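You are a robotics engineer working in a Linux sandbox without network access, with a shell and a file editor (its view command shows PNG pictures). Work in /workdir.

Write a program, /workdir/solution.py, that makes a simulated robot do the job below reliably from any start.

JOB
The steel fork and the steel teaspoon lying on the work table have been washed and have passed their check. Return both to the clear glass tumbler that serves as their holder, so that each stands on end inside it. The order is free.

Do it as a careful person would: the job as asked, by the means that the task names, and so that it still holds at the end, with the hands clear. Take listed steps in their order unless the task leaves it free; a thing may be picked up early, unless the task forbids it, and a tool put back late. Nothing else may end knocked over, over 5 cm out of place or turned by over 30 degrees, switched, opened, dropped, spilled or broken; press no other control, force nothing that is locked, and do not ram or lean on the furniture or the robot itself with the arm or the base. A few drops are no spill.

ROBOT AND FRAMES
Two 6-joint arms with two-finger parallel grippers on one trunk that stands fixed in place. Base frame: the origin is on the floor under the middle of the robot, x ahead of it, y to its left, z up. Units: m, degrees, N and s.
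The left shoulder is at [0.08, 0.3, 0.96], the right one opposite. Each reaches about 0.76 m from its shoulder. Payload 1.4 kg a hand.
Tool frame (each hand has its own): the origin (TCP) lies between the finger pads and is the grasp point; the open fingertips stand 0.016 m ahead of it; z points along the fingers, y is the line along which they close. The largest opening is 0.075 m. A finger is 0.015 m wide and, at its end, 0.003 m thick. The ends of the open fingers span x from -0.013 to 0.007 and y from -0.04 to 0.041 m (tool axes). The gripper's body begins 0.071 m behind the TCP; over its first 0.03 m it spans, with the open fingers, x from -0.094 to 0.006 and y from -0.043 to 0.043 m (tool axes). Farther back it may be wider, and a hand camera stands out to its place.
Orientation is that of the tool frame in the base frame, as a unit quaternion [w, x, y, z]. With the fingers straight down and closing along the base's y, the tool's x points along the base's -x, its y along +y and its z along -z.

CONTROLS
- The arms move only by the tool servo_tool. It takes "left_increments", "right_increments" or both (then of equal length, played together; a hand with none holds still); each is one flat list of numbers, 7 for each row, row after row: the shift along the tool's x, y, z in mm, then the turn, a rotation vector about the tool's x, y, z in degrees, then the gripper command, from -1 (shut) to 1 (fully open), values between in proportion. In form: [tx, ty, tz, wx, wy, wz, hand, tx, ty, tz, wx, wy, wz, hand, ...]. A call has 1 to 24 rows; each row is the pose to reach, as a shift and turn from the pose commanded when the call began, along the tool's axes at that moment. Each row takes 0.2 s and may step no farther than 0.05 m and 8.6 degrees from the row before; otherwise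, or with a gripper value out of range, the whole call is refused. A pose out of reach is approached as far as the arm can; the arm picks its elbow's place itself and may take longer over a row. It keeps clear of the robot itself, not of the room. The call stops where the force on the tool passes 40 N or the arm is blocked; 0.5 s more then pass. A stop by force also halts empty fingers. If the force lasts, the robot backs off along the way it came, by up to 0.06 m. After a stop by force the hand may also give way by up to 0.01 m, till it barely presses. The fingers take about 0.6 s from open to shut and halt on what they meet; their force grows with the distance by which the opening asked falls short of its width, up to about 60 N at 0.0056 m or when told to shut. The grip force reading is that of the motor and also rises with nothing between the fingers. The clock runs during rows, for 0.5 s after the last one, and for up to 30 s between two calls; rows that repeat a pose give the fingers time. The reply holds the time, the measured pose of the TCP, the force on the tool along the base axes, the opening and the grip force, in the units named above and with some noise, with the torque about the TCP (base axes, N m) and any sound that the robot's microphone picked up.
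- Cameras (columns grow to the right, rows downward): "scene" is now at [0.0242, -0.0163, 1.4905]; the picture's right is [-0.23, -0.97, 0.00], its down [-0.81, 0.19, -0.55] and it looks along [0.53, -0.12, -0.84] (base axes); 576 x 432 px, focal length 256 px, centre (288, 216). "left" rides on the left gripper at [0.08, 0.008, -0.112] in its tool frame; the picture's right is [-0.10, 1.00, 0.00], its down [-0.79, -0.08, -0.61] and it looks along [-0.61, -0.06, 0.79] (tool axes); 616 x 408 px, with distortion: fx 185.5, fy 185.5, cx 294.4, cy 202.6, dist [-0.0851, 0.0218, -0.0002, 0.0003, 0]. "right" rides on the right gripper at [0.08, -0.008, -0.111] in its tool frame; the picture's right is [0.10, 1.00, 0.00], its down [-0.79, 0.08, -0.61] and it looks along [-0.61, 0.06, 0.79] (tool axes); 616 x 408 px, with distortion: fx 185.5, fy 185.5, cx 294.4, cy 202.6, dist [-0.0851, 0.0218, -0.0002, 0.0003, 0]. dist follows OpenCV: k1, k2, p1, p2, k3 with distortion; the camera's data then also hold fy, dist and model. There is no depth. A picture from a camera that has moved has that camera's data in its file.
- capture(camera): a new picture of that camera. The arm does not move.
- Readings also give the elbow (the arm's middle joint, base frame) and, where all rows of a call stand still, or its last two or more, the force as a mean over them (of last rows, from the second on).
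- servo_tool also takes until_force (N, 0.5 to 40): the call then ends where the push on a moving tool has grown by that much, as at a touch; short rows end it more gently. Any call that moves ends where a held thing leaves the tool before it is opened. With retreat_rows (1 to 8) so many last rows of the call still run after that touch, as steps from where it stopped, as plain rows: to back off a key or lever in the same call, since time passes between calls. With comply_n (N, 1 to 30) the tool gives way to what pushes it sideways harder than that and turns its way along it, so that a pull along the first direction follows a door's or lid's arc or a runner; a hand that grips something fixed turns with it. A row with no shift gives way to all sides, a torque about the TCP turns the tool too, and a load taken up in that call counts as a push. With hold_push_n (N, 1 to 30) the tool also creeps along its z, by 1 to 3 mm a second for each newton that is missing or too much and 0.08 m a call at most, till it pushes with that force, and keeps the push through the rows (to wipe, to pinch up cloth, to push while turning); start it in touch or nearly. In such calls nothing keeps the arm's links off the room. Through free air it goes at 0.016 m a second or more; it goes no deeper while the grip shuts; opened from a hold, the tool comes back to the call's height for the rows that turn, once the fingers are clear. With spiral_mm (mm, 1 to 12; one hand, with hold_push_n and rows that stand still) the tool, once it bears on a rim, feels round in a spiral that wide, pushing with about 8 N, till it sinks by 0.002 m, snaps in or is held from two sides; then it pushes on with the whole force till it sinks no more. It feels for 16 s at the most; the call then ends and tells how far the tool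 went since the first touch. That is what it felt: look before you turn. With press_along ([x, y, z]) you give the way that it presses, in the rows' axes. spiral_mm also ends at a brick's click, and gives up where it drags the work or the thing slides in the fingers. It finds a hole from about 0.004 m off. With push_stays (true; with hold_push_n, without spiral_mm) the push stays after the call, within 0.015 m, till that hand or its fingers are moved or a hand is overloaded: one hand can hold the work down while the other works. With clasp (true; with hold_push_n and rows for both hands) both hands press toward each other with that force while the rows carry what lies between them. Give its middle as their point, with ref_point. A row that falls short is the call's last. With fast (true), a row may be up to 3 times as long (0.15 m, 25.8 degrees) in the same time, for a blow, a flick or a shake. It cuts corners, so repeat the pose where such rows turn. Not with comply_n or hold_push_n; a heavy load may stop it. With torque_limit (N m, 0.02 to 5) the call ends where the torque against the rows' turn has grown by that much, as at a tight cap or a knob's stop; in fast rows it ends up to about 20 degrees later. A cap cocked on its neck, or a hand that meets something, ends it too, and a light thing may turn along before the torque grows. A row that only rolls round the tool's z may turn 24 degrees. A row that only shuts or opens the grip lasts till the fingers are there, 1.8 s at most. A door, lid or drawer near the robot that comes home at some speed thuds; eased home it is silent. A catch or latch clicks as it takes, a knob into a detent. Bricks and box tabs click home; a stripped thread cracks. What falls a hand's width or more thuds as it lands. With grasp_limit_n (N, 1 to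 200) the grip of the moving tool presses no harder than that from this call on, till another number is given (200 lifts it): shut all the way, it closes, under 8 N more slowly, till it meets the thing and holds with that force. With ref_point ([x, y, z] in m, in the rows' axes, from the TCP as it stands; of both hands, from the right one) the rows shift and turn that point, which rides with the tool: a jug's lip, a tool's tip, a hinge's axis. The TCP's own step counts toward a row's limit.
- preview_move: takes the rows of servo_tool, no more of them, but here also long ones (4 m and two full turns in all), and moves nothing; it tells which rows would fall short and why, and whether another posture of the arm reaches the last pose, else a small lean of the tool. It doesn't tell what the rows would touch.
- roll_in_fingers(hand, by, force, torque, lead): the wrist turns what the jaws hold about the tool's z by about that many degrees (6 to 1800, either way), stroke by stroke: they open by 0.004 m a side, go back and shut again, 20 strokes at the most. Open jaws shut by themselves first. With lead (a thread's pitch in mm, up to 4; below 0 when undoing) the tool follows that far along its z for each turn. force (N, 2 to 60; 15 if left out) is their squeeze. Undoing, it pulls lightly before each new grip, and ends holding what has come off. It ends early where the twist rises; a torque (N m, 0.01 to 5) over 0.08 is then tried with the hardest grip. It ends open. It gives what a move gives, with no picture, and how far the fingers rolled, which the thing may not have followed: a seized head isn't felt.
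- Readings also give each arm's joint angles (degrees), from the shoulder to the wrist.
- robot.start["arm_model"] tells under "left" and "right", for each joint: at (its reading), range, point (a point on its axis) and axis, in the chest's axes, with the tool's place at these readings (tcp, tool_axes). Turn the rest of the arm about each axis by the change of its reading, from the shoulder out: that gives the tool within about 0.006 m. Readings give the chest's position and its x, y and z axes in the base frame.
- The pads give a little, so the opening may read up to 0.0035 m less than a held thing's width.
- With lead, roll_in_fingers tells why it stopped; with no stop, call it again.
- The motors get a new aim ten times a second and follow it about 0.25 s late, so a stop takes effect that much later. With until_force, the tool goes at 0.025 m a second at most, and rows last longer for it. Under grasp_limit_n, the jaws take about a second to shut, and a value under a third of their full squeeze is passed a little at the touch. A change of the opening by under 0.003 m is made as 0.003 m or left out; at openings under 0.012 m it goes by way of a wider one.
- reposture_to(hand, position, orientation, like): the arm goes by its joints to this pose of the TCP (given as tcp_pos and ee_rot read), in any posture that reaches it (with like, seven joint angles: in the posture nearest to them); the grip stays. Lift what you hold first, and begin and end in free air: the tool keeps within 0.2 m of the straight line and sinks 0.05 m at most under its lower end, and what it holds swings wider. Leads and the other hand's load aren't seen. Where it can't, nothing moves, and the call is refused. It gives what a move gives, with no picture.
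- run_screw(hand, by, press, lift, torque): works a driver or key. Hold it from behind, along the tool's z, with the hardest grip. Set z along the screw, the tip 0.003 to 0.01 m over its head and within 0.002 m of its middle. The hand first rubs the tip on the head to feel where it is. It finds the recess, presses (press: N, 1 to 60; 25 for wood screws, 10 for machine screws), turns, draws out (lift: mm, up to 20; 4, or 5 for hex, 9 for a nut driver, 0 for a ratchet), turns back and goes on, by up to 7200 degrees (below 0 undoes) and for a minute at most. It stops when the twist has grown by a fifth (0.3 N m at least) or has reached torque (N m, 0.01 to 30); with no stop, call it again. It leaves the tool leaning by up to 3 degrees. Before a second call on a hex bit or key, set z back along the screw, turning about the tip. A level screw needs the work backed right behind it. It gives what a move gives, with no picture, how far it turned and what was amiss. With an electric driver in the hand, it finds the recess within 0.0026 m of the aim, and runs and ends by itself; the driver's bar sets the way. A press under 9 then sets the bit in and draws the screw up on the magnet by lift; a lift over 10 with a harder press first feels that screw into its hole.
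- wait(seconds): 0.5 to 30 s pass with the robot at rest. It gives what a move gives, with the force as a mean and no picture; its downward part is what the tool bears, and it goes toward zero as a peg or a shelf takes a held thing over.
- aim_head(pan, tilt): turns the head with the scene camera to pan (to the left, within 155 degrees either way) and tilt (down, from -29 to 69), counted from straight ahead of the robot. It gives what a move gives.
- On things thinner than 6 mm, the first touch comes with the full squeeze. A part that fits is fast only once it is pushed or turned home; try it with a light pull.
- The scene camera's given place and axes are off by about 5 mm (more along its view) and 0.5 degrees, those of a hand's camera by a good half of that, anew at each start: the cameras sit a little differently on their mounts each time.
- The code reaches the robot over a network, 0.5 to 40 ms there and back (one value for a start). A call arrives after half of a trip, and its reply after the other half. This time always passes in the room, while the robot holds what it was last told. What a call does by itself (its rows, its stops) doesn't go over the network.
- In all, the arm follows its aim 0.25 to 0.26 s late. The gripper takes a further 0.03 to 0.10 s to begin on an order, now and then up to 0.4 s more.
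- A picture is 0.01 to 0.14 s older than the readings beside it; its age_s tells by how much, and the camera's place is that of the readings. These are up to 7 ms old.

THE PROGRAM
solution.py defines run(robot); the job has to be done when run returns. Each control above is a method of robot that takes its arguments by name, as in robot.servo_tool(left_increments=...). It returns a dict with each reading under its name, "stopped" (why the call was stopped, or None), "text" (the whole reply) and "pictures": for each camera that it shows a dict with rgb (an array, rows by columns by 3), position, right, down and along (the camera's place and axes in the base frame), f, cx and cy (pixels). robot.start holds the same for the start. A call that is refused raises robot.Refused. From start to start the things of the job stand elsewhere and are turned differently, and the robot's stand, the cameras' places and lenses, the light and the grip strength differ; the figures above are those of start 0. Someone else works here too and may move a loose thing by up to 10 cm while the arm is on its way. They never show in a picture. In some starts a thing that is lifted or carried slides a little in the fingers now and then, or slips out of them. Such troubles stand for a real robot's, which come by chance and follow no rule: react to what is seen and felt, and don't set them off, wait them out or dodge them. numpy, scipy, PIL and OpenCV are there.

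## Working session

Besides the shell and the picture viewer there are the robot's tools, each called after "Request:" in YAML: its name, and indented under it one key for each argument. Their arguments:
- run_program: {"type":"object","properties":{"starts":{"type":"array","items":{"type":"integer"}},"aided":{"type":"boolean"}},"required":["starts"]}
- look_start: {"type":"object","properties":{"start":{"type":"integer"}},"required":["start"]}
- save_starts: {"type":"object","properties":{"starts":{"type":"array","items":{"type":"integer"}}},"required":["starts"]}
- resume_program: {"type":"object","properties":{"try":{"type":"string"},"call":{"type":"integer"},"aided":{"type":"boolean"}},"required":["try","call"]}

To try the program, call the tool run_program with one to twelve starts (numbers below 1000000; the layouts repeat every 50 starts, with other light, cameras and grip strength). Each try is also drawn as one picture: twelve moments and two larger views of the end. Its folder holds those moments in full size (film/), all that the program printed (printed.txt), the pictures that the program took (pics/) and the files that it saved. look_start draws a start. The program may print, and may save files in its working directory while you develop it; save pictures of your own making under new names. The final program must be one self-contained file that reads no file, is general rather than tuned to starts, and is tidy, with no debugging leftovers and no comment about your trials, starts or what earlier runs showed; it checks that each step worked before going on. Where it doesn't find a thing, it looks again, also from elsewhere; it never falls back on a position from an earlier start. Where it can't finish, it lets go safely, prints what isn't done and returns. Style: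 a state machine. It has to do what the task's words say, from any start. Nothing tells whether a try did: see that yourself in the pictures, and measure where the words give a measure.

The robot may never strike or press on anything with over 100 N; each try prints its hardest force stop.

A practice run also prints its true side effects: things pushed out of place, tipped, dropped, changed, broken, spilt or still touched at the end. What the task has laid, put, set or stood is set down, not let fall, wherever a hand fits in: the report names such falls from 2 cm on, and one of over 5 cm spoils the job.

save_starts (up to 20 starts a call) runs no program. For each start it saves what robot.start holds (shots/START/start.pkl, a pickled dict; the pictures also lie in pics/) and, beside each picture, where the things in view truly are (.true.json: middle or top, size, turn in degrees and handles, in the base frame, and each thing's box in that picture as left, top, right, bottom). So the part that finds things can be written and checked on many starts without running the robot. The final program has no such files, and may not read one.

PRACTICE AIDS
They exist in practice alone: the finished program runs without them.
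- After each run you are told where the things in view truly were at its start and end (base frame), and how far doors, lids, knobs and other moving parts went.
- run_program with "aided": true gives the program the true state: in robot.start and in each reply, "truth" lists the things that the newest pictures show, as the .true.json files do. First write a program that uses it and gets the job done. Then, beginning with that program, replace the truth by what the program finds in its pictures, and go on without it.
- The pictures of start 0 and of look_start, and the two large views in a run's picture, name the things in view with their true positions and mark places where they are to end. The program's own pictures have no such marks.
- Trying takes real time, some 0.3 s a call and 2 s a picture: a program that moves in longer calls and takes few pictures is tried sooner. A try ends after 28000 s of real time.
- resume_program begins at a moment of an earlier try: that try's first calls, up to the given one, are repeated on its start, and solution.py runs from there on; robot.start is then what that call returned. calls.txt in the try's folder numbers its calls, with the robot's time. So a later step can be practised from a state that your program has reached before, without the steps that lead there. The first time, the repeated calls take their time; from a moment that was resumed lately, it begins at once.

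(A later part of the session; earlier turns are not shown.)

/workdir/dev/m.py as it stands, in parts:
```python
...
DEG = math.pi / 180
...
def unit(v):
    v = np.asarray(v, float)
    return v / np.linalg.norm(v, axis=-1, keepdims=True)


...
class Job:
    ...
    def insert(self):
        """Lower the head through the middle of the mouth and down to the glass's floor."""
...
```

```bash
cd /workdir; cat runs/014_start50/trace.txt runs/014_start57/trace.txt | cut -c1-170
```

```text
rise call 0 t 0   
survey call 2 t 4   
    look scene call 6 
      find_rim 0.91 [7 0]
      find_lying teaspoon 0.80 at [ 0.415 -0.211  0.907] hd -146 err [2 0 0] yaw -147.0 tilt 0 z [0.9, 0.914]
      find_lying fork 0.82 at [ 0.435 -0.009  0.911] hd -110 err [3 3 0] yaw -110.0 tilt 0 z [0.9, 0.922]
      find_lying teaspoon 0.80 at [ 0.415 -0.211  0.907] hd -146 err [2 0 0] yaw -147.0 tilt 0 z [0.9, 0.914]
plan call 6 t 11   
      grasp right z [-0.09  0.   -1.  ] side 1 lay None 0.3s
approach call 6 t 11   
    look right call 8 
      find_near teaspoon 0.82 at [ 0.439 -0.254  0.909] hd -141 err [-2  0  2] yaw -136.0 tilt 17 z [0.896, 0.919]
plan call 8 t 16   
      grasp right z [-0.09  0.   -1.  ] side 1 lay None 0.3s
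approach call 8 t 16   
    look right call 10 
      find_near teaspoon 0.70 at [ 0.459 -0.288  0.908] hd -126 err [-2 -2  1] yaw -125.0 tilt 5 z [0.899, 0.915]
plan call 10 t 18   
      grasp right z [-0.09  0.   -1.  ] side 1 lay None 0.3s
approach call 10 t 18   
    look right call 12 
      find_near teaspoon 0.61 at [ 0.459 -0.288  0.906] hd -126 err [-2 -2 -1] yaw -125.0 tilt 5 z [0.899, 0.915]
pinch call 12 t 20   
    look right call 22 
      find_near teaspoon 0.69 at [ 0.46  -0.286  0.905] hd -126 err [-1  0 -2] yaw -125.0 tilt 5 z [0.899, 0.915]
sight call 24 t 32 gap 6.3  
   !! 25 stopped in row 2 (right hand): the held thing left the tool; the commanded pose is now the measured one None []
  SETBACK Setback('the right hand was stopped: stopped in row 2 (right hand): the held thing left the tool; the commanded pose is now the measured one')
recover call 25 t 33 gap 0.0  
survey call 26 t 35   
    look scene call 29 
      find_rim 0.93 [7 0]
      find_lying teaspoon 0.66 at [ 0.468 -0.282  0.907] hd -127 err [3 0 0] yaw -126.0 tilt 13 z [0.897, 0.918]
      find_lying fork 0.82 at [ 0.435 -0.009  0.911] hd -110 err [3 3 0] yaw -110.0 tilt 0 z [0.9, 0.922]
      find_lying teaspoon 0.66 at [ 0.468 -0.282  0.907] hd -127 err [3 0 0] yaw -126.0 tilt 13 z [0.897, 0.918]
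plan call 29 t 40   
      grasp right z [-0.09  0.   -1.  ] side 1 lay None 0.3s
approach call 29 t 40   
    look right call 31 
      find_near teaspoon 0.58 at [ 0.464 -0.281  0.908] hd -125 err [-1  1  1] yaw -126.0 tilt 13 z [0.897, 0.918]
pinch call 31 t 46   
    look right call 40 
      find_near teaspoon 0.47 at [ 0.464 -0.281  0.908] hd -125 err [-1  1  1] yaw -126.0 tilt 13 z [0.897, 0.918]
sight call 42 t 57 gap 6.3  
    look right call 44 
      sight_rim 0.93 give [-0.9  0.7 -1.8] glass [-4  2]
insert call 44 t 60 gap 1.5 true-model [ 0  3 -4] z [1.024, 1.142] cost 0.4
    look scene call 48 true-model [-1  4  0] z [1.018, 1.16]
      find_rim 0.92 [7 1]
      find_rim 0.92 [7 1]
release call 52 t 70 gap 1.5 true-model [0 4 1] z [0.911, 1.054] 
survey call 55 t 75   
    look scene call 58 
      find_rim 0.90 [ 7 -1]
      find_standing teaspoon 0.34 at [ 0.594 -0.174  0.972] hd 39 err [-11  15   6] yaw 86.0 tilt 132 z [0.91, 1.023]
      find_lying teaspoon 0.52 at [0.445 0.021 0.907] hd -110 err [-160  210  -59] yaw 86.0 tilt 132 z [0.91, 1.023]
      find_lying fork 0.82 at [ 0.435 -0.009  0.911] hd -110 err [3 3 0] yaw -110.0 tilt 0 z [0.9, 0.922]
      find_lying teaspoon 0.35 at [ 0.682 -0.152  0.907] hd 168 err [ 77  37 -59] yaw 86.0 tilt 132 z [0.91, 1.023]
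plan call 58 t 80   
      grasp left z [ 0.33  0.   -0.95] side 1 lay None 1.8s
approach call 58 t 80   
    look left call 60 
      find_near fork 0.86 at [ 0.433 -0.008  0.909] hd -111 err [ 1  4 -2] yaw -110.0 tilt 0 z [0.9, 0.922]
pinch call 60 t 88   
    look left call 66 
      find_near fork 0.71 at [ 0.436 -0.004  0.91 ] hd -111 err [ 4  8 -1] yaw -110.0 tilt 0 z [0.9, 0.922]
sight call 68 t 96 gap 8.3  
   !! 69 stopped in row 11 (left hand): the held thing left the tool; the commanded pose is now the measured one None []
  SETBACK Setback('the left hand was stopped: stopped in row 11 (left hand): the held thing left the tool; the commanded pose is now the measured one')
recover call 69 t 100 gap 0.0  
survey call 70 t 101   
    look scene call 73 
      find_rim 0.90 [ 6 -1]
      find_standing teaspoon 0.35 at [ 0.594 -0.174  0.972] hd 38 err [-11  15   6] yaw 86.0 tilt 132 z [0.91, 1.023]
      find_lying teaspoon 0.52 at [ 0.505 -0.018  0.907] hd -136 err [-100  171  -59] yaw 86.0 tilt 132 z [0.91, 1.023]
      find_lying fork 0.74 at [ 0.48  -0.046  0.911] hd -135 err [6 4 0] yaw -135.0 tilt 0 z [0.9, 0.922]
      find_lying teaspoon 0.35 at [ 0.682 -0.152  0.907] hd 168 err [ 77  37 -59] yaw 86.0 tilt 132 z [0.91, 1.023]
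plan call 73 t 107   
      grasp right z [-0.34  0.   -0.94] side 1 lay (array([0.43, 0.  , 0.9 ]), -105) 2.6s
approach call 73 t 107   
    look right call 75 
      find_near fork 0.73 at [ 0.474 -0.048  0.914] hd -136 err [0 2 3] yaw -135.0 tilt 0 z [0.9, 0.922]
pinch call 75 t 116   
    look right call 84 
      find_near fork 0.67 at [ 0.474 -0.05   0.916] hd -136 err [0 0 5] yaw -135.0 tilt 0 z [0.9, 0.922]
lay call 86 t 127 gap 6.5  
survey call 93 t 136   
    look scene call 97 
      find_rim 0.90 [ 6 -1]
      find_standing teaspoon 0.35 at [ 0.594 -0.174  0.972] hd 38 err [-11  15   6] yaw 86.0 tilt 132 z [0.91, 1.023]
      find_lying teaspoon 0.45 at [0.446 0.047 0.907] hd 84 err [-159  236  -59] yaw 86.0 tilt 132 z [0.91, 1.023]
      find_lying fork 0.77 at [0.437 0.    0.911] hd -106 err [3 5 0] yaw -105.0 tilt 0 z [0.9, 0.922]
      find_lying teaspoon 0.36 at [ 0.682 -0.152  0.907] hd 168 err [ 77  37 -59] yaw 86.0 tilt 132 z [0.91, 1.023]
plan call 97 t 144   
      grasp left z [ 0.19  0.   -0.98] side 1 lay None 1.6s
approach call 97 t 144   
    look left call 99 
      find_near fork 0.81 at [0.435 0.002 0.906] hd -106 err [ 1  7 -5] yaw -105.0 tilt 0 z [0.9, 0.922]
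pinch call 99 t 151   
    look left call 108 
      find_near fork 0.69 at [0.438 0.002 0.908] hd -105 err [ 4  7 -3] yaw -105.0 tilt 0 z [0.9, 0.922]
sight call 110 t 162 gap 8.8  
    look left call 113 
      sight_rim 0.88 give [-0.2 -2.6 -1. ] glass [ 7 -1]
insert call 113 t 168 gap 8.8 true-model [-8  1 -3] z [0.985, 1.181] cost 0.8
    look scene call 118 true-model [-9 -5 -3] z [1.008, 1.203]
      find_rim 0.87 [5 0]
      find_rim 0.87 [5 0]
  SETBACK Setback('the fork met something on its way down')
recover call 119 t 175 gap 8.8  
survey call 128 t 190   
    look scene call 131 
      find_rim 0.89 [ 6 -1]
      find_standing teaspoon 0.37 at [ 0.594 -0.174  0.972] hd 38 err [-11  15   6] yaw 86.0 tilt 132 z [0.91, 1.023]
      find_lying teaspoon 0.48 at [0.444 0.025 0.907] hd -105 err [-161  214  -59] yaw 86.0 tilt 132 z [0.91, 1.023]
      find_lying fork 0.80 at [ 0.436 -0.002  0.911] hd -106 err [3 6 0] yaw -106.0 tilt 0 z [0.9, 0.922]
      find_lying teaspoon 0.36 at [ 0.682 -0.152  0.907] hd 168 err [ 77  37 -59] yaw 86.0 tilt 132 z [0.91, 1.023]
plan call 131 t 196   
      grasp left z [ 0.19  0.   -0.98] side 1 lay None 1.6s
approach call 131 t 196   
    look left call 133 
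      find_near fork 0.77 at [0.434 0.    0.907] hd -107 err [ 1  7 -4] yaw -106.0 tilt 0 z [0.9, 0.922]
pinch call 133 t 203   
    look left call 143 
      find_near fork 0.68 at [ 0.435 -0.001  0.909] hd -107 err [ 2  6 -2] yaw -106.0 tilt 0 z [0.9, 0.922]
sight call 145 t 215 gap 8.8  
    look left call 148 
      sight_rim 0.86 give [-0.2 -2.7 -0.6] glass [ 8 -2]
insert call 148 t 221 gap 8.5 true-model [-1 -5  0] z [0.989, 1.185] cost 0.7
    look scene call 152 true-model [-3 -9  2] z [1.03, 1.212]
      find_rim 0.90 [ 7 -1]
      find_rim 0.90 [ 7 -1]
release call 156 t 231 gap 8.5 true-model [-2 -6  2] z [0.918, 1.104] 
survey call 159 t 236   
    look scene call 163 
      find_rim 0.92 [7 0]
      find_standing teaspoon 0.19 at [ 0.605 -0.19   0.97 ] hd 69 err [ 3 -1  4] yaw 83.0 tilt 132 z [0.91, 1.023]
      find_standing fork 0.10 at [ 0.585 -0.193  0.999] hd 57 err [ -3 -43  10] yaw -47.0 tilt 135 z [0.912, 1.066]
      find_lying teaspoon 0.50 at [ 0.698 -0.246  0.907] hd 141 err [ 96 -57 -59] yaw 83.0 tilt 132 z [0.91, 1.023]
      find_lying fork 0.34 at [ 0.708 -0.256  0.911] hd 140 err [ 120 -106  -78] yaw -47.0 tilt 135 z [0.912, 1.066]
scout call 163 t 244   
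    look left call 165 
      sight_rim 0.68 give [-0.2 -2.4 -1.2] glass [3 4]
      find_standing teaspoon 0.30 at [ 0.601 -0.156  0.971] hd -56 err [-1 33  5] yaw 83.0 tilt 132 z [0.91, 1.023]
      find_standing fork 0.24 at [ 0.592 -0.145  0.991] hd -50 err [4 5 2] yaw -47.0 tilt 135 z [0.912, 1.066]
      find_standing fork 0.10 at [ 0.578 -0.168  0.994] hd -19 err [-10 -18   5] yaw -47.0 tilt 135 z [0.912, 1.066]
      find_lying teaspoon 0.41 at [ 0.864 -0.29   0.907] hd 132 err [ 262 -101  -59] yaw 83.0 tilt 132 z [0.91, 1.023]
      find_lying fork 0.23 at [ 0.816 -0.256  0.911] hd -24 err [ 228 -106  -78] yaw -47.0 tilt 135 z [0.912, 1.066]
    look right call 168 
      sight_rim 0.79 give [-0.5 -0.4 -0.8] glass [ 3 -1]
      find_standing teaspoon 0.13 at [ 0.605 -0.192  0.969] hd 75 err [ 3 -3  3] yaw 83.0 tilt 132 z [0.91, 1.023]
      find_standing fork -0.09 at [ 0.595 -0.206  0.993] hd 60 err [  7 -56   4] yaw -47.0 tilt 135 z [0.912, 1.066]
      find_lying teaspoon 0.09 at [0.816 0.22  0.907] hd 56 err [214 409 -59] yaw 83.0 tilt 132 z [0.91, 1.023]
      find_lying fork 0.16 at [0.782 0.176 0.911] hd 53 err [194 326 -78] yaw -47.0 tilt 135 z [0.912, 1.066]
    look left call 171 
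      sight_rim 0.73 give [-0.3 -2.6 -0.4] glass [3 4]
      find_standing teaspoon 0.37 at [ 0.6   -0.155  0.971] hd -55 err [-2 34  5] yaw 83.0 tilt 132 z [0.91, 1.023]
      find_standing fork 0.27 at [ 0.589 -0.143  0.996] hd -53 err [1 7 7] yaw -47.0 tilt 135 z [0.912, 1.066]
      find_standing fork 0.09 at [ 0.578 -0.165  0.998] hd 28 err [-10 -15   9] yaw -47.0 tilt 135 z [0.912, 1.066]
      find_lying teaspoon 0.38 at [ 0.868 -0.295  0.907] hd 129 err [ 266 -106  -59] yaw 83.0 tilt 132 z [0.91, 1.023]
      find_lying fork 0.32 at [ 0.813 -0.259  0.911] hd -26 err [ 225 -109  -78] yaw -47.0 tilt 135 z [0.912, 1.066]
    look right call 174 
      sight_rim 0.78 give [-0.8 -0.8 -2. ] glass [8 0]
      find_standing teaspoon 0.13 at [ 0.611 -0.191  0.97 ] hd 76 err [ 9 -2  4] yaw 83.0 tilt 132 z [0.91, 1.023]
      find_standing fork -0.08 at [ 0.601 -0.205  0.994] hd 61 err [ 13 -55   5] yaw -47.0 tilt 135 z [0.912, 1.066]
      find_lying teaspoon 0.34 at [0.636 0.239 0.907] hd -133 err [ 34 428 -59] yaw 83.0 tilt 132 z [0.91, 1.023]
      find_lying fork 0.15 at [0.602 0.184 0.911] hd -92 err [ 14 334 -78] yaw -47.0 tilt 135 z [0.912, 1.066]
plan call 175 t 285   
finish call 175 t 285   
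report call 175 t 285   
END 175 284.6 [('fork', array([-22,  25,  -3]), [0.912, 1.066]), ('teaspoon', array([ -8, -14, -26]), [0.91, 1.023])]
rise call 0 t 0   
survey call 2 t 4   
    look scene call 6 
      find_rim 0.83 [ 4 -5]
      find_lying teaspoon 0.79 at [ 0.574 -0.242  0.907] hd -72 err [ 1 -4  0] yaw -71.0 tilt 0 z [0.9, 0.914]
      find_lying fork 0.76 at [0.528 0.218 0.911] hd -122 err [ 4 -2  0] yaw -121.0 tilt 0 z [0.9, 0.922]
      find_lying fork 0.76 at [0.528 0.218 0.911] hd -122 err [ 4 -2  0] yaw -121.0 tilt 0 z [0.9, 0.922]
plan call 6 t 11   
      grasp right z [ 0.44  0.13 -0.89] side 1 lay None 0.3s
approach call 6 t 11   
    look right call 9 
      find_near teaspoon 0.70 at [ 0.556 -0.282  0.907] hd -77 err [1 3 0] yaw -76.0 tilt 18 z [0.896, 0.919]
plan call 9 t 19   
      grasp right z [ 0.44  0.13 -0.89] side 1 lay None 0.3s
approach call 9 t 19   
    look right call 11 
      find_near teaspoon 0.79 at [ 0.555 -0.283  0.911] hd -78 err [0 2 4] yaw -76.0 tilt 18 z [0.896, 0.919]
pinch call 11 t 22   
    look right call 18 
      find_near teaspoon 0.68 at [ 0.554 -0.282  0.913] hd -77 err [-1  3  6] yaw -76.0 tilt 18 z [0.896, 0.919]
sight call 20 t 31 gap 6.5  
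    look right call 22 
      sight_rim 0.75 give [1.7 3.4 0.6] glass [-5 -7]
insert call 22 t 36 gap 6.5 true-model [ 3 -3  0] z [1.014, 1.155] cost 0.6
    look scene call 26 true-model [ 1 -1  1] z [1.024, 1.16]
      find_rim 0.82 [ 3 -5]
      find_rim 0.82 [ 3 -5]
release call 32 t 46 gap 6.5 true-model [ 2 -3  0] z [0.911, 1.049] 
survey call 35 t 51   
    look scene call 38 
      find_rim 0.76 [ 4 -6]
      find_standing teaspoon 0.45 at [ 0.723 -0.015  0.979] hd 18 err [ 3 -4  1] yaw 16.0 tilt 112 z [0.91, 1.045]
      find_lying teaspoon 0.58 at [0.545 0.246 0.907] hd -121 err [-175  257  -71] yaw 16.0 tilt 112 z [0.91, 1.045]
      find_lying fork 0.75 at [0.528 0.217 0.911] hd -122 err [ 4 -3  0] yaw -121.0 tilt 0 z [0.9, 0.922]
      find_lying teaspoon 0.54 at [ 0.828 -0.044  0.907] hd 171 err [108 -33 -71] yaw 16.0 tilt 112 z [0.91, 1.045]
plan call 38 t 58   
      grasp left z [-0.09  0.14 -0.99] side 1 lay None 1.5s
approach call 38 t 58   
    look left call 40 
      find_near fork 0.66 at [0.528 0.223 0.907] hd -120 err [ 4  3 -4] yaw -121.0 tilt 0 z [0.9, 0.922]
pinch call 40 t 64   
    look left call 49 
      find_near fork 0.56 at [0.527 0.224 0.914] hd -120 err [3 4 3] yaw -121.0 tilt 0 z [0.9, 0.922]
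sight call 51 t 75 gap 8.1  
    look left call 53 
      sight_rim 0.73 give [0.5 1.1 2.4] glass [ 0 -5]
insert call 53 t 79 gap 8.1 true-model [ 2 -8 -1] z [0.989, 1.173] cost 1.3
    look scene call 56 true-model [ -2 -12  -1] z [1.022, 1.218]
      find_rim 0.33 [ 2 -8]
      find_rim 0.47 [-33  72]
  SETBACK Setback('the fork met something on its way down')
recover call 58 t 87 gap 8.1  
survey call 66 t 101   
    look scene call 69 
      find_rim 0.83 [ 4 -6]
      find_standing teaspoon 0.35 at [ 0.731 -0.004  0.97 ] hd 16 err [ 3 -8  2] yaw 25.0 tilt 130 z [0.909, 1.027]
      find_lying teaspoon 0.58 at [0.546 0.245 0.907] hd -124 err [-182  242  -61] yaw 25.0 tilt 130 z [0.909, 1.027]
      find_lying fork 0.79 at [0.527 0.215 0.911] hd -123 err [ 4 -4  0] yaw -123.0 tilt 0 z [0.9, 0.922]
      find_lying teaspoon 0.50 at [0.434 0.042 0.907] hd 97 err [-294   38  -61] yaw 25.0 tilt 130 z [0.909, 1.027]
plan call 69 t 106   
      grasp left z [-0.09  0.14 -0.99] side 1 lay None 1.7s
approach call 69 t 106   
    look left call 71 
      find_near fork 0.74 at [0.53  0.223 0.904] hd -122 err [ 7  4 -7] yaw -123.0 tilt 0 z [0.9, 0.922]
pinch call 71 t 113   
    look left call 78 
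      find_near fork 0.55 at [0.527 0.225 0.911] hd -122 err [4 6 0] yaw -123.0 tilt 0 z [0.9, 0.922]
sight call 80 t 122 gap 8.3  
    look left call 82 
      sight_rim 0.71 give [0.1 0.7 1.6] glass [ 3 -6]
insert call 82 t 126 gap 8.3 true-model [ 3 -7 -4] z [0.986, 1.17] cost 1.6
    look scene call 86 true-model [  4 -14  -4] z [1.017, 1.211]
      find_rim 0.83 [ 4 -6]
      find_rim 0.83 [ 4 -6]
release call 90 t 137 gap 8.3 true-model [ 4 -9 -3] z [0.912, 1.104] 
survey call 93 t 142   
    look scene call 96 
      find_rim 0.86 [ 3 -5]
      find_standing teaspoon 0.32 at [0.725 0.002 0.976] hd 15 err [-1  5  6] yaw 52.0 tilt 128 z [0.909, 1.03]
      find_standing fork 0.54 at [ 0.784 -0.004  0.991] hd -171 err [ 5 -6  0] yaw -167.0 tilt 59 z [0.902, 1.081]
      find_standing teaspoon 0.11 at [ 0.736 -0.023  0.972] hd 1 err [ 10 -20   2] yaw 52.0 tilt 128 z [0.909, 1.03]
      find_lying teaspoon 0.51 at [0.434 0.047 0.907] hd 97 err [-292   50  -63] yaw 52.0 tilt 128 z [0.909, 1.03]
      find_lying fork 0.40 at [0.434 0.086 0.911] hd 96 err [-345   84  -80] yaw -167.0 tilt 59 z [0.902, 1.081]
plan call 96 t 149   
finish call 96 t 149   
report call 96 t 149   
END 96 148.6 [('fork', array([32,  2, -1]), [0.902, 1.081]), ('teaspoon', array([-21,  -3, -22]), [0.909, 1.03])]
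```

View /workdir/runs/014_start50/film.png

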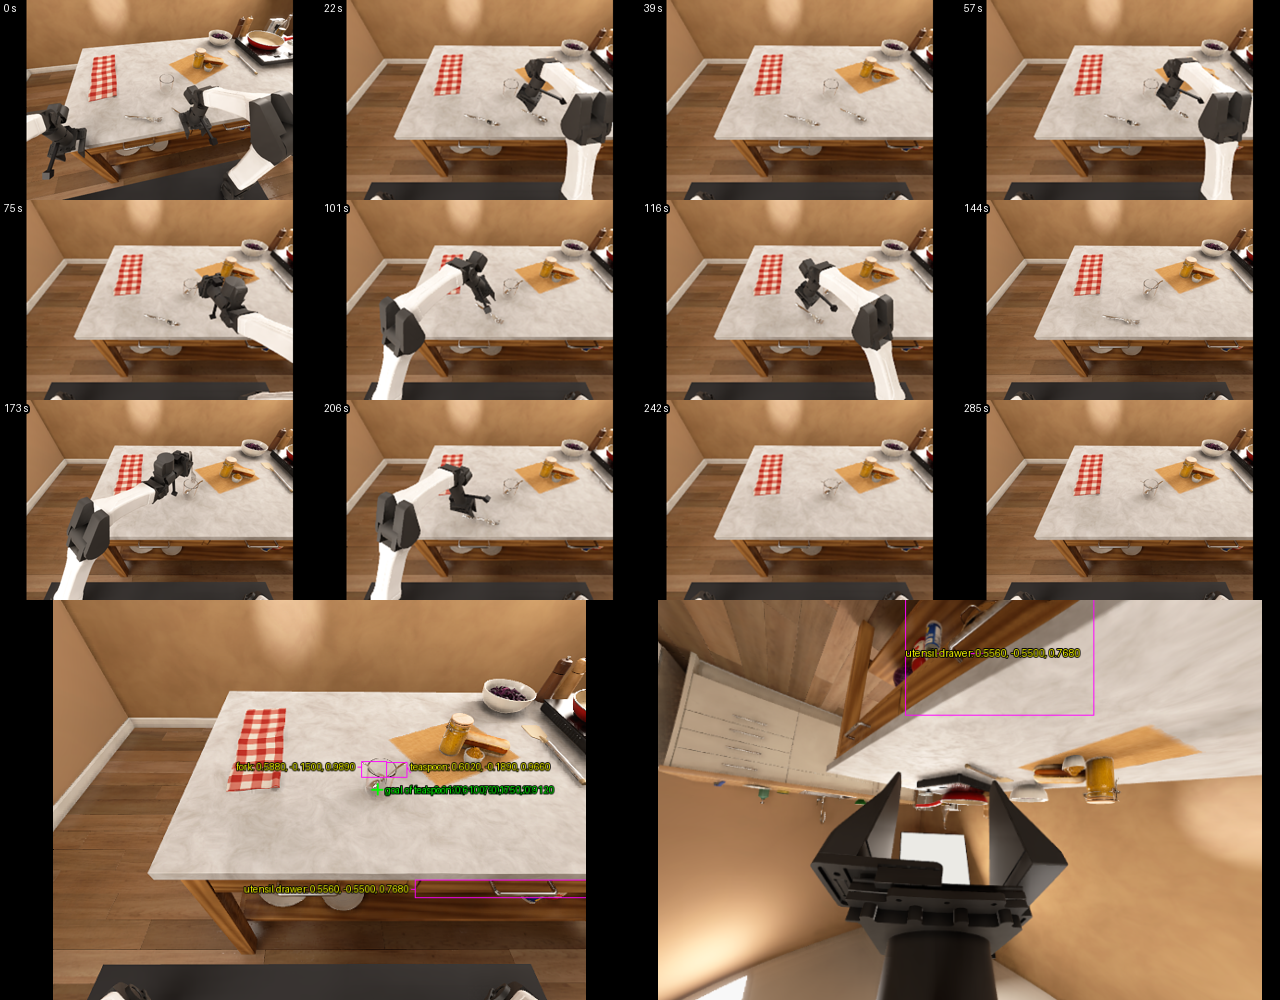

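```bash
cd /workdir && cat > dev/ins.py <<'E'
import sys,pickle,numpy as np
np.set_printoptions(precision=3,suppress=True,linewidth=200)
run=sys.argv[1]; a,b=int(sys.argv[2]),int(sys.argv[3])
L=[x for x in pickle.load(open(run+'/log.pkl','rb')) if x[0]!='mark']; T={}
sys.path.insert(0,'dev'); from m import *
def spine(t,sh):
    c=np.array(t['centre']); yaw=t['yaw']*DEG; d=unit(c-t['handles'][0]); return c,d
for n,(k,kw,r) in enumerate(L):
    for t in r.get('truth',[]):
        if 'centre' in t: T[t['name']]=t
        elif t['name']=='tumbler': T['floor']=t
    if a<=n<=b and k=='servo_tool':
        h='left' if 'left_increments' in kw else 'right'; g=np.array(T['floor']['top']); w,x,y,z=r[h+'_ee_rot']; R=Rotation.from_quat([x,y,z,w]).as_matrix()
        s=f"{n} {h[0]} rows {len(kw[h+'_increments'])//7} tcp {((r[h+'_tcp_pos']-g)*1000).round()} pitch {-np.arcsin(R[2,2])/DEG:.0f} F {np.array(r[h+'_wrist_force']).round()} w {r[h+'_width']*1000:.1f} g {g[:2]}"
        for nm in('teaspoon','fork'):
            t=T[nm]; c=np.array(t['centre']); d=unit(c-t['handles'][0])
            if c[2]>0.94: s+=f" | {nm[0]} c {((c-g)*1000).round()} d {d.round(2)} yaw {t['yaw']} tilt {t['tilt']} z {t['foot_top_z']}"
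        print(s)
E
python dev/ins.py runs/014_start50 113 120; python dev/ins.py runs/014_start50 149 160; python dev/ins.py runs/014_start50 45 55; echo; python dev/ins.py runs/014_start57 24 35;python dev/ins.py runs/014_start57 54 59; python dev/ins.py runs/014_start57 83 93
```

```text
114 l rows 10 tcp [-19.  34. 224.] pitch -5 F [ 0. -1.  1.] w 8.8 g [ 0.61  -0.175] | t c [ -5. -14.  54.] d [ 0.05  0.65 -0.75] yaw 86.0 tilt 132 z [0.91, 1.023] | f c [-24.  17. 206.] d [ 0.07 -0.22 -0.97] yaw -63.0 tilt 108 z [1.021, 1.215]
115 l rows 1 tcp [-19.  34. 224.] pitch -5 F [ 1. -0.  1.] w 8.8 g [ 0.61  -0.175] | t c [ -5. -14.  54.] d [ 0.05  0.65 -0.75] yaw 86.0 tilt 132 z [0.91, 1.023] | f c [-24.  17. 206.] d [ 0.04 -0.22 -0.98] yaw -63.0 tilt 108 z [1.021, 1.215]
116 l rows 1 tcp [-17.  38. 214.] pitch -5 F [ 3. -3.  1.] w 8.8 g [ 0.61  -0.175] | t c [ -5. -14.  54.] d [ 0.05  0.65 -0.75] yaw 86.0 tilt 132 z [0.91, 1.023] | f c [-22.  21. 195.] d [ 0.04 -0.22 -0.98] yaw -64.0 tilt 107 z [1.01, 1.204]
117 l rows 1 tcp [-17.  38. 213.] pitch -4 F [-4.  2. -4.] w 8.8 g [ 0.61  -0.175] | t c [ -5. -14.  54.] d [ 0.05  0.65 -0.75] yaw 86.0 tilt 132 z [0.91, 1.023] | f c [-22.  21. 193.] d [ 0.04 -0.22 -0.98] yaw -64.0 tilt 107 z [1.008, 1.203]
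119 l rows 7 tcp [-20.  41. 179.] pitch -6 F [ 0. -2.  2.] w 8.8 g [ 0.61  -0.175] | t c [ -5. -14.  54.] d [ 0.05  0.65 -0.75] yaw 86.0 tilt 132 z [0.91, 1.023] | f c [-25.  24. 161.] d [ 0.04 -0.25 -0.97] yaw -63.0 tilt 108 z [0.977, 1.17]
120 l rows 6 tcp [-16.  39. 209.] pitch -4 F [-1.  1. -3.] w 8.8 g [ 0.61  -0.175] | t c [ -5. -14.  54.] d [ 0.05  0.65 -0.75] yaw 86.0 tilt 132 z [0.91, 1.023] | f c [-21.  22. 190.] d [ 0.04 -0.22 -0.98] yaw -64.0 tilt 107 z [1.005, 1.199]
149 l rows 10 tcp [-21.  35. 224.] pitch -6 F [-0. -0.  2.] w 8.5 g [ 0.61  -0.175] | t c [ -5. -14.  54.] d [ 0.05  0.65 -0.75] yaw 86.0 tilt 132 z [0.91, 1.023] | f c [-21.  14. 209.] d [ 0.18 -0.32 -0.93] yaw -55.0 tilt 119 z [1.03, 1.213]
150 l rows 1 tcp [-21.  35. 225.] pitch -6 F [ 0. -0.  1.] w 8.5 g [ 0.61  -0.175] | t c [ -5. -14.  54.] d [ 0.05  0.65 -0.75] yaw 86.0 tilt 132 z [0.91, 1.023] | f c [-21.  14. 209.] d [ 0.18 -0.32 -0.93] yaw -55.0 tilt 119 z [1.03, 1.212]
151 l rows 1 tcp [-18.  39. 224.] pitch -6 F [-2.  1.  0.] w 8.5 g [ 0.61  -0.175] | t c [ -5. -14.  54.] d [ 0.05  0.65 -0.75] yaw 86.0 tilt 132 z [0.91, 1.023] | f c [-17.  18. 209.] d [ 0.22 -0.33 -0.92] yaw -55.0 tilt 119 z [1.03, 1.212]
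153 l rows 7 tcp [-15.  40. 173.] pitch -6 F [ 0. -1.  2.] w 8.5 g [ 0.61  -0.175] | t c [ -5. -14.  54.] d [ 0.05  0.65 -0.75] yaw 86.0 tilt 132 z [0.91, 1.023] | f c [-15.  19. 158.] d [ 0.18 -0.33 -0.92] yaw -55.0 tilt 119 z [0.978, 1.161]
154 l rows 7 tcp [ -2.  30. 120.] pitch -4 F [-5.  4.  1.] w 8.5 g [ 0.61  -0.175] | t c [ -5. -14.  54.] d [ 0.05  0.65 -0.75] yaw 86.0 tilt 132 z [0.91, 1.023] | f c [ -1.  11. 103.] d [ 0.18 -0.29 -0.94] yaw -55.0 tilt 116 z [0.922, 1.108]
155 l rows 1 tcp [ -2.  28. 119.] pitch -5 F [ 2. -1.  2.] w 8.5 g [ 0.61  -0.175] | t c [ -5. -14.  54.] d [ 0.05  0.65 -0.75] yaw 86.0 tilt 132 z [0.91, 1.023] | f c [  0.  11. 103.] d [ 0.18 -0.29 -0.94] yaw -55.0 tilt 116 z [0.922, 1.108]
156 l rows 1 tcp [ -2.  28. 115.] pitch -6 F [ 2. -2.  2.] w 8.5 g [ 0.61  -0.175] | t c [ -5. -14.  54.] d [ 0.05  0.65 -0.75] yaw 86.0 tilt 132 z [0.91, 1.023] | f c [-1. 11. 99.] d [ 0.15 -0.29 -0.95] yaw -56.0 tilt 116 z [0.918, 1.104]
157 l rows 4 tcp [ -2.  28. 118.] pitch -7 F [1. 0. 2.] w 24.5 g [ 0.61  -0.175] | t c [ -8. -14.  54.] d [ 0.1   0.62 -0.78] yaw 83.0 tilt 132 z [0.91, 1.023] | f c [-22.  25.  77.] d [ 0.4  -0.44 -0.8 ] yaw -47.0 tilt 135 z [0.912, 1.066]
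158 l rows 3 tcp [-13.  37. 116.] pitch -5 F [ 1. -1. -0.] w 24.5 g [ 0.61  -0.175] | t c [ -8. -14.  54.] d [ 0.1   0.62 -0.78] yaw 83.0 tilt 132 z [0.91, 1.023] | f c [-22.  25.  77.] d [ 0.4  -0.44 -0.8 ] yaw -47.0 tilt 135 z [0.912, 1.066]
159 l rows 12 tcp [-92. 104. 164.] pitch -6 F [ 4. -3.  0.] w 24.5 g [ 0.61  -0.175] | t c [ -8. -14.  54.] d [ 0.1   0.62 -0.78] yaw 83.0 tilt 132 z [0.91, 1.023] | f c [-22.  25.  77.] d [ 0.4  -0.44 -0.8 ] yaw -47.0 tilt 135 z [0.912, 1.066]
160 l rows 24 tcp [-366.  658.  157.] pitch 39 F [-1. -3. -5.] w 24.5 g [ 0.61  -0.175] | t c [ -8. -14.  54.] d [ 0.1   0.62 -0.78] yaw 83.0 tilt 132 z [0.91, 1.023] | f c [-22.  25.  77.] d [ 0.4  -0.44 -0.8 ] yaw -47.0 tilt 135 z [0.912, 1.066]
45 r rows 8 tcp [  3.   6. 205.] pitch 6 F [-5.  0.  0.] w 1.5 g [ 0.61  -0.175] | t c [ 10.  11. 179.] d [-0.32  0.05 -0.95] yaw 164.0 tilt 98 z [1.019, 1.162]
46 r rows 1 tcp [  3.   6. 205.] pitch 6 F [-3. -0. -2.] w 1.5 g [ 0.61  -0.175] | t c [ 10.  11. 178.] d [-0.3   0.05 -0.95] yaw 164.0 tilt 98 z [1.019, 1.162]
47 r rows 1 tcp [  6.   4. 204.] pitch 6 F [-5.  0. -3.] w 1.5 g [ 0.61  -0.175] | t c [ 12.   9. 177.] d [-0.3   0.05 -0.95] yaw 164.0 tilt 98 z [1.018, 1.16]
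49 r rows 7 tcp [  7.   5. 156.] pitch 6 F [1. 0. 3.] w 1.5 g [ 0.61  -0.175] | t c [ 14.  10. 130.] d [-0.3   0.1  -0.95] yaw 164.0 tilt 98 z [0.971, 1.113]
50 r rows 6 tcp [ 18.   9. 116.] pitch 6 F [-0. -0.  0.] w 1.5 g [ 0.61  -0.175] | t c [26. 12. 90.] d [-0.27  0.05 -0.96] yaw 164.0 tilt 98 z [0.931, 1.073]
51 r rows 2 tcp [ 16.   8. 104.] pitch 6 F [0. 1. 2.] w 1.5 g [ 0.61  -0.175] | t c [23. 12. 78.] d [-0.31  0.1  -0.94] yaw 164.0 tilt 98 z [0.919, 1.061]
52 r rows 1 tcp [18.  8. 97.] pitch 6 F [-1.  0.  2.] w 1.5 g [ 0.61  -0.175] | t c [25. 12. 71.] d [-0.32  0.05 -0.95] yaw 165.0 tilt 98 z [0.911, 1.054]
53 r rows 4 tcp [ 19.   8. 100.] pitch 6 F [1. 0. 2.] w 23.5 g [ 0.61  -0.175] | t c [27.  5. 66.] d [-0.36  0.15 -0.92] yaw 150.0 tilt 102 z [0.907, 1.048]
54 r rows 3 tcp [  6.   5. 110.] pitch 5 F [ 5.  1. -1.] w 23.5 g [ 0.61  -0.175] | t c [ -5. -14.  54.] d [ 0.05  0.65 -0.75] yaw 86.0 tilt 132 z [0.91, 1.023]
55 r rows 12 tcp [-95. -18. 155.] pitch 5 F [ 6.  2. -0.] w 23.5 g [ 0.61  -0.175] | t c [ -5. -14.  54.] d [ 0.05  0.65 -0.75] yaw 86.0 tilt 132 z [0.91, 1.023]

24 r rows 1 tcp [-42. -13. 215.] pitch 2 F [-7. -3. -3.] w 6.5 g [0.746 0.001] | t c [-18.  -7. 179.] d [ 0.31  0.1  -0.94] yaw 19.0 tilt 111 z [1.023, 1.159]
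25 r rows 1 tcp [-38. -13. 215.] pitch 2 F [-9. -4. -3.] w 6.5 g [0.746 0.001] | t c [-14.  -6. 180.] d [ 0.31  0.1  -0.94] yaw 19.0 tilt 111 z [1.024, 1.16]
27 r rows 7 tcp [-35. -12. 145.] pitch 4 F [7. 4. 1.] w 6.5 g [0.746 0.001] | t c [-12.  -7. 107.] d [ 0.25  0.1  -0.96] yaw 18.0 tilt 109 z [0.951, 1.088]
28 r rows 5 tcp [-37. -13. 125.] pitch 6 F [3. 1. 3.] w 6.5 g [0.746 0.001] | t c [-15.  -9.  87.] d [ 0.25  0.1  -0.96] yaw 17.0 tilt 107 z [0.93, 1.068]
29 r rows 1 tcp [-40. -13. 106.] pitch 7 F [5. 3. 2.] w 6.5 g [0.746 0.001] | t c [-18. -11.  68.] d [ 0.25  0.05 -0.97] yaw 17.0 tilt 106 z [0.911, 1.049]
30 r rows 1 tcp [-40. -14. 106.] pitch 7 F [ 3.  1. -0.] w 6.5 g [0.746 0.001] | t c [-18. -11.  68.] d [ 0.25  0.05 -0.97] yaw 17.0 tilt 106 z [0.911, 1.049]
31 r rows 1 tcp [-40. -14. 106.] pitch 7 F [ 7.  4. -1.] w 6.5 g [0.746 0.001] | t c [-19. -11.  68.] d [ 0.25  0.05 -0.97] yaw 17.0 tilt 106 z [0.911, 1.049]
32 r rows 1 tcp [-41. -14. 106.] pitch 7 F [ 1.  0. -1.] w 6.5 g [0.746 0.001] | t c [-19. -11.  68.] d [ 0.25  0.05 -0.97] yaw 17.0 tilt 106 z [0.911, 1.049]
33 r rows 4 tcp [-41. -14. 106.] pitch 7 F [-0.  0. -3.] w 23.6 g [0.746 0.001] | t c [-26. -12.  66.] d [ 0.31  0.1  -0.94] yaw 16.0 tilt 112 z [0.91, 1.045]
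34 r rows 3 tcp [-54. -20. 125.] pitch 7 F [8. 3. 0.] w 23.6 g [0.746 0.001] | t c [-26. -12.  66.] d [ 0.31  0.1  -0.94] yaw 16.0 tilt 112 z [0.91, 1.045]
35 r rows 12 tcp [-149.  -63.  173.] pitch 7 F [ 6.  4. -0.] w 23.6 g [0.746 0.001] | t c [-26. -12.  66.] d [ 0.31  0.1  -0.94] yaw 16.0 tilt 112 z [0.91, 1.045]
54 l rows 11 tcp [-31. -26. 239.] pitch -13 F [ 5. -4.  2.] w 8.1 g [0.746 0.001] | t c [-26. -12.  66.] d [ 0.31  0.1  -0.94] yaw 16.0 tilt 112 z [0.91, 1.045] | f c [-21. -29. 208.] d [ 0.04  0.22 -0.98] yaw 50.0 tilt 97 z [1.022, 1.219]
55 l rows 1 tcp [-30. -26. 239.] pitch -13 F [-0.  0.  1.] w 8.1 g [0.746 0.001] | t c [-26. -12.  66.] d [ 0.31  0.1  -0.94] yaw 16.0 tilt 112 z [0.91, 1.045] | f c [-21. -29. 208.] d [ 0.04  0.22 -0.98] yaw 50.0 tilt 97 z [1.022, 1.218]
57 l rows 7 tcp [-29. -27. 178.] pitch -12 F [ 4. -2.  0.] w 8.1 g [0.746 0.001] | t c [-26. -12.  66.] d [ 0.31  0.1  -0.94] yaw 16.0 tilt 112 z [0.91, 1.045] | f c [-20. -29. 147.] d [ 0.04  0.25 -0.97] yaw 54.0 tilt 96 z [0.961, 1.157]
58 l rows 7 tcp [ -9. -28. 156.] pitch -11 F [-9.  4.  0.] w 8.1 g [0.746 0.001] | t c [-15.   5.  54.] d [ 0.65  0.05 -0.75] yaw 5.0 tilt 132 z [0.909, 1.024] | f c [  0. -31. 126.] d [ 0.04  0.25 -0.97] yaw 57.0 tilt 95 z [0.94, 1.136]
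59 l rows 6 tcp [-24. -24. 165.] pitch -11 F [ 6. -3. -2.] w 8.1 g [0.746 0.001] | t c [-18.   3.  56.] d [ 0.57  0.26 -0.78] yaw 25.0 tilt 130 z [0.909, 1.027] | f c [-13. -23. 132.] d [ 0.04  0.25 -0.97] yaw 58.0 tilt 95 z [0.946, 1.142]
83 l rows 13 tcp [ -2.  31. 236.] pitch -13 F [-15.   5.  -4.] w 8.3 g [0.746 0.001] | t c [-18.   3.  56.] d [ 0.57  0.26 -0.78] yaw 25.0 tilt 130 z [0.909, 1.027] | f c [  3.  10. 205.] d [-0.15 -0.29 -0.95] yaw -98.0 tilt 94 z [1.02, 1.213]
84 l rows 1 tcp [ -2.  31. 236.] pitch -13 F [-8.  2. -2.] w 8.3 g [0.746 0.001] | t c [-18.   3.  56.] d [ 0.57  0.26 -0.78] yaw 25.0 tilt 130 z [0.909, 1.027] | f c [  3.  10. 205.] d [-0.15 -0.29 -0.95] yaw -98.0 tilt 94 z [1.02, 1.213]
85 l rows 1 tcp [  0.  35. 234.] pitch -13 F [-9.  3. -2.] w 8.3 g [0.746 0.001] | t c [-18.   3.  56.] d [ 0.57  0.26 -0.78] yaw 25.0 tilt 130 z [0.909, 1.027] | f c [  5.  14. 202.] d [-0.18 -0.29 -0.94] yaw -99.0 tilt 93 z [1.017, 1.211]
87 l rows 7 tcp [  2.  37. 173.] pitch -12 F [12. -4.  1.] w 8.3 g [0.746 0.001] | t c [-18.   3.  56.] d [ 0.57  0.26 -0.78] yaw 25.0 tilt 130 z [0.909, 1.027] | f c [  6.  17. 140.] d [-0.22 -0.25 -0.94] yaw -101.0 tilt 92 z [0.955, 1.148]
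88 l rows 7 tcp [ 19.  26. 134.] pitch -9 F [-13.   4.  -1.] w 8.3 g [0.746 0.001] | t c [-18.   3.  56.] d [ 0.57  0.26 -0.78] yaw 25.0 tilt 130 z [0.909, 1.027] | f c [ 23.  10. 101.] d [-0.22 -0.25 -0.94] yaw -110.0 tilt 89 z [0.917, 1.109]
89 l rows 1 tcp [ 17.  22. 129.] pitch -9 F [ 3. -0.  2.] w 8.3 g [0.746 0.001] | t c [-17.   0.  55.] d [ 0.56  0.31 -0.77] yaw 28.0 tilt 130 z [0.909, 1.026] | f c [22.  6. 96.] d [-0.22 -0.25 -0.94] yaw -110.0 tilt 90 z [0.912, 1.104]
90 l rows 1 tcp [ 17.  23. 128.] pitch -9 F [-0.  2.  3.] w 8.3 g [0.747 0.   ] | t c [-15.  -4.  54.] d [ 0.55  0.35 -0.75] yaw 33.0 tilt 132 z [0.909, 1.023] | f c [21.  7. 96.] d [-0.25 -0.25 -0.93] yaw -109.0 tilt 90 z [0.912, 1.104]
91 l rows 4 tcp [ 17.  23. 128.] pitch -9 F [-4.  2.  2.] w 24.3 g [0.747 0.   ] | t c [-21.  -3.  58.] d [ 0.37  0.48 -0.8 ] yaw 52.0 tilt 128 z [0.909, 1.03] | f c [32.  2. 79.] d [-0.58 -0.15 -0.8 ] yaw -167.0 tilt 59 z [0.902, 1.081]
92 l rows 3 tcp [  4.  26. 124.] pitch -8 F [ 9. -3. -1.] w 24.3 g [0.747 0.   ] | t c [-21.  -3.  58.] d [ 0.37  0.48 -0.8 ] yaw 52.0 tilt 128 z [0.909, 1.03] | f c [32.  2. 79.] d [-0.58 -0.15 -0.8 ] yaw -167.0 tilt 59 z [0.902, 1.081]
93 l rows 12 tcp [-91.  66. 169.] pitch -8 F [ 6. -2. -0.] w 24.3 g [0.747 0.   ] | t c [-21.  -3.  58.] d [ 0.37  0.48 -0.8 ] yaw 52.0 tilt 128 z [0.909, 1.03] | f c [32.  2. 79.] d [-0.58 -0.15 -0.8 ] yaw -167.0 tilt 59 z [0.902, 1.081]
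```

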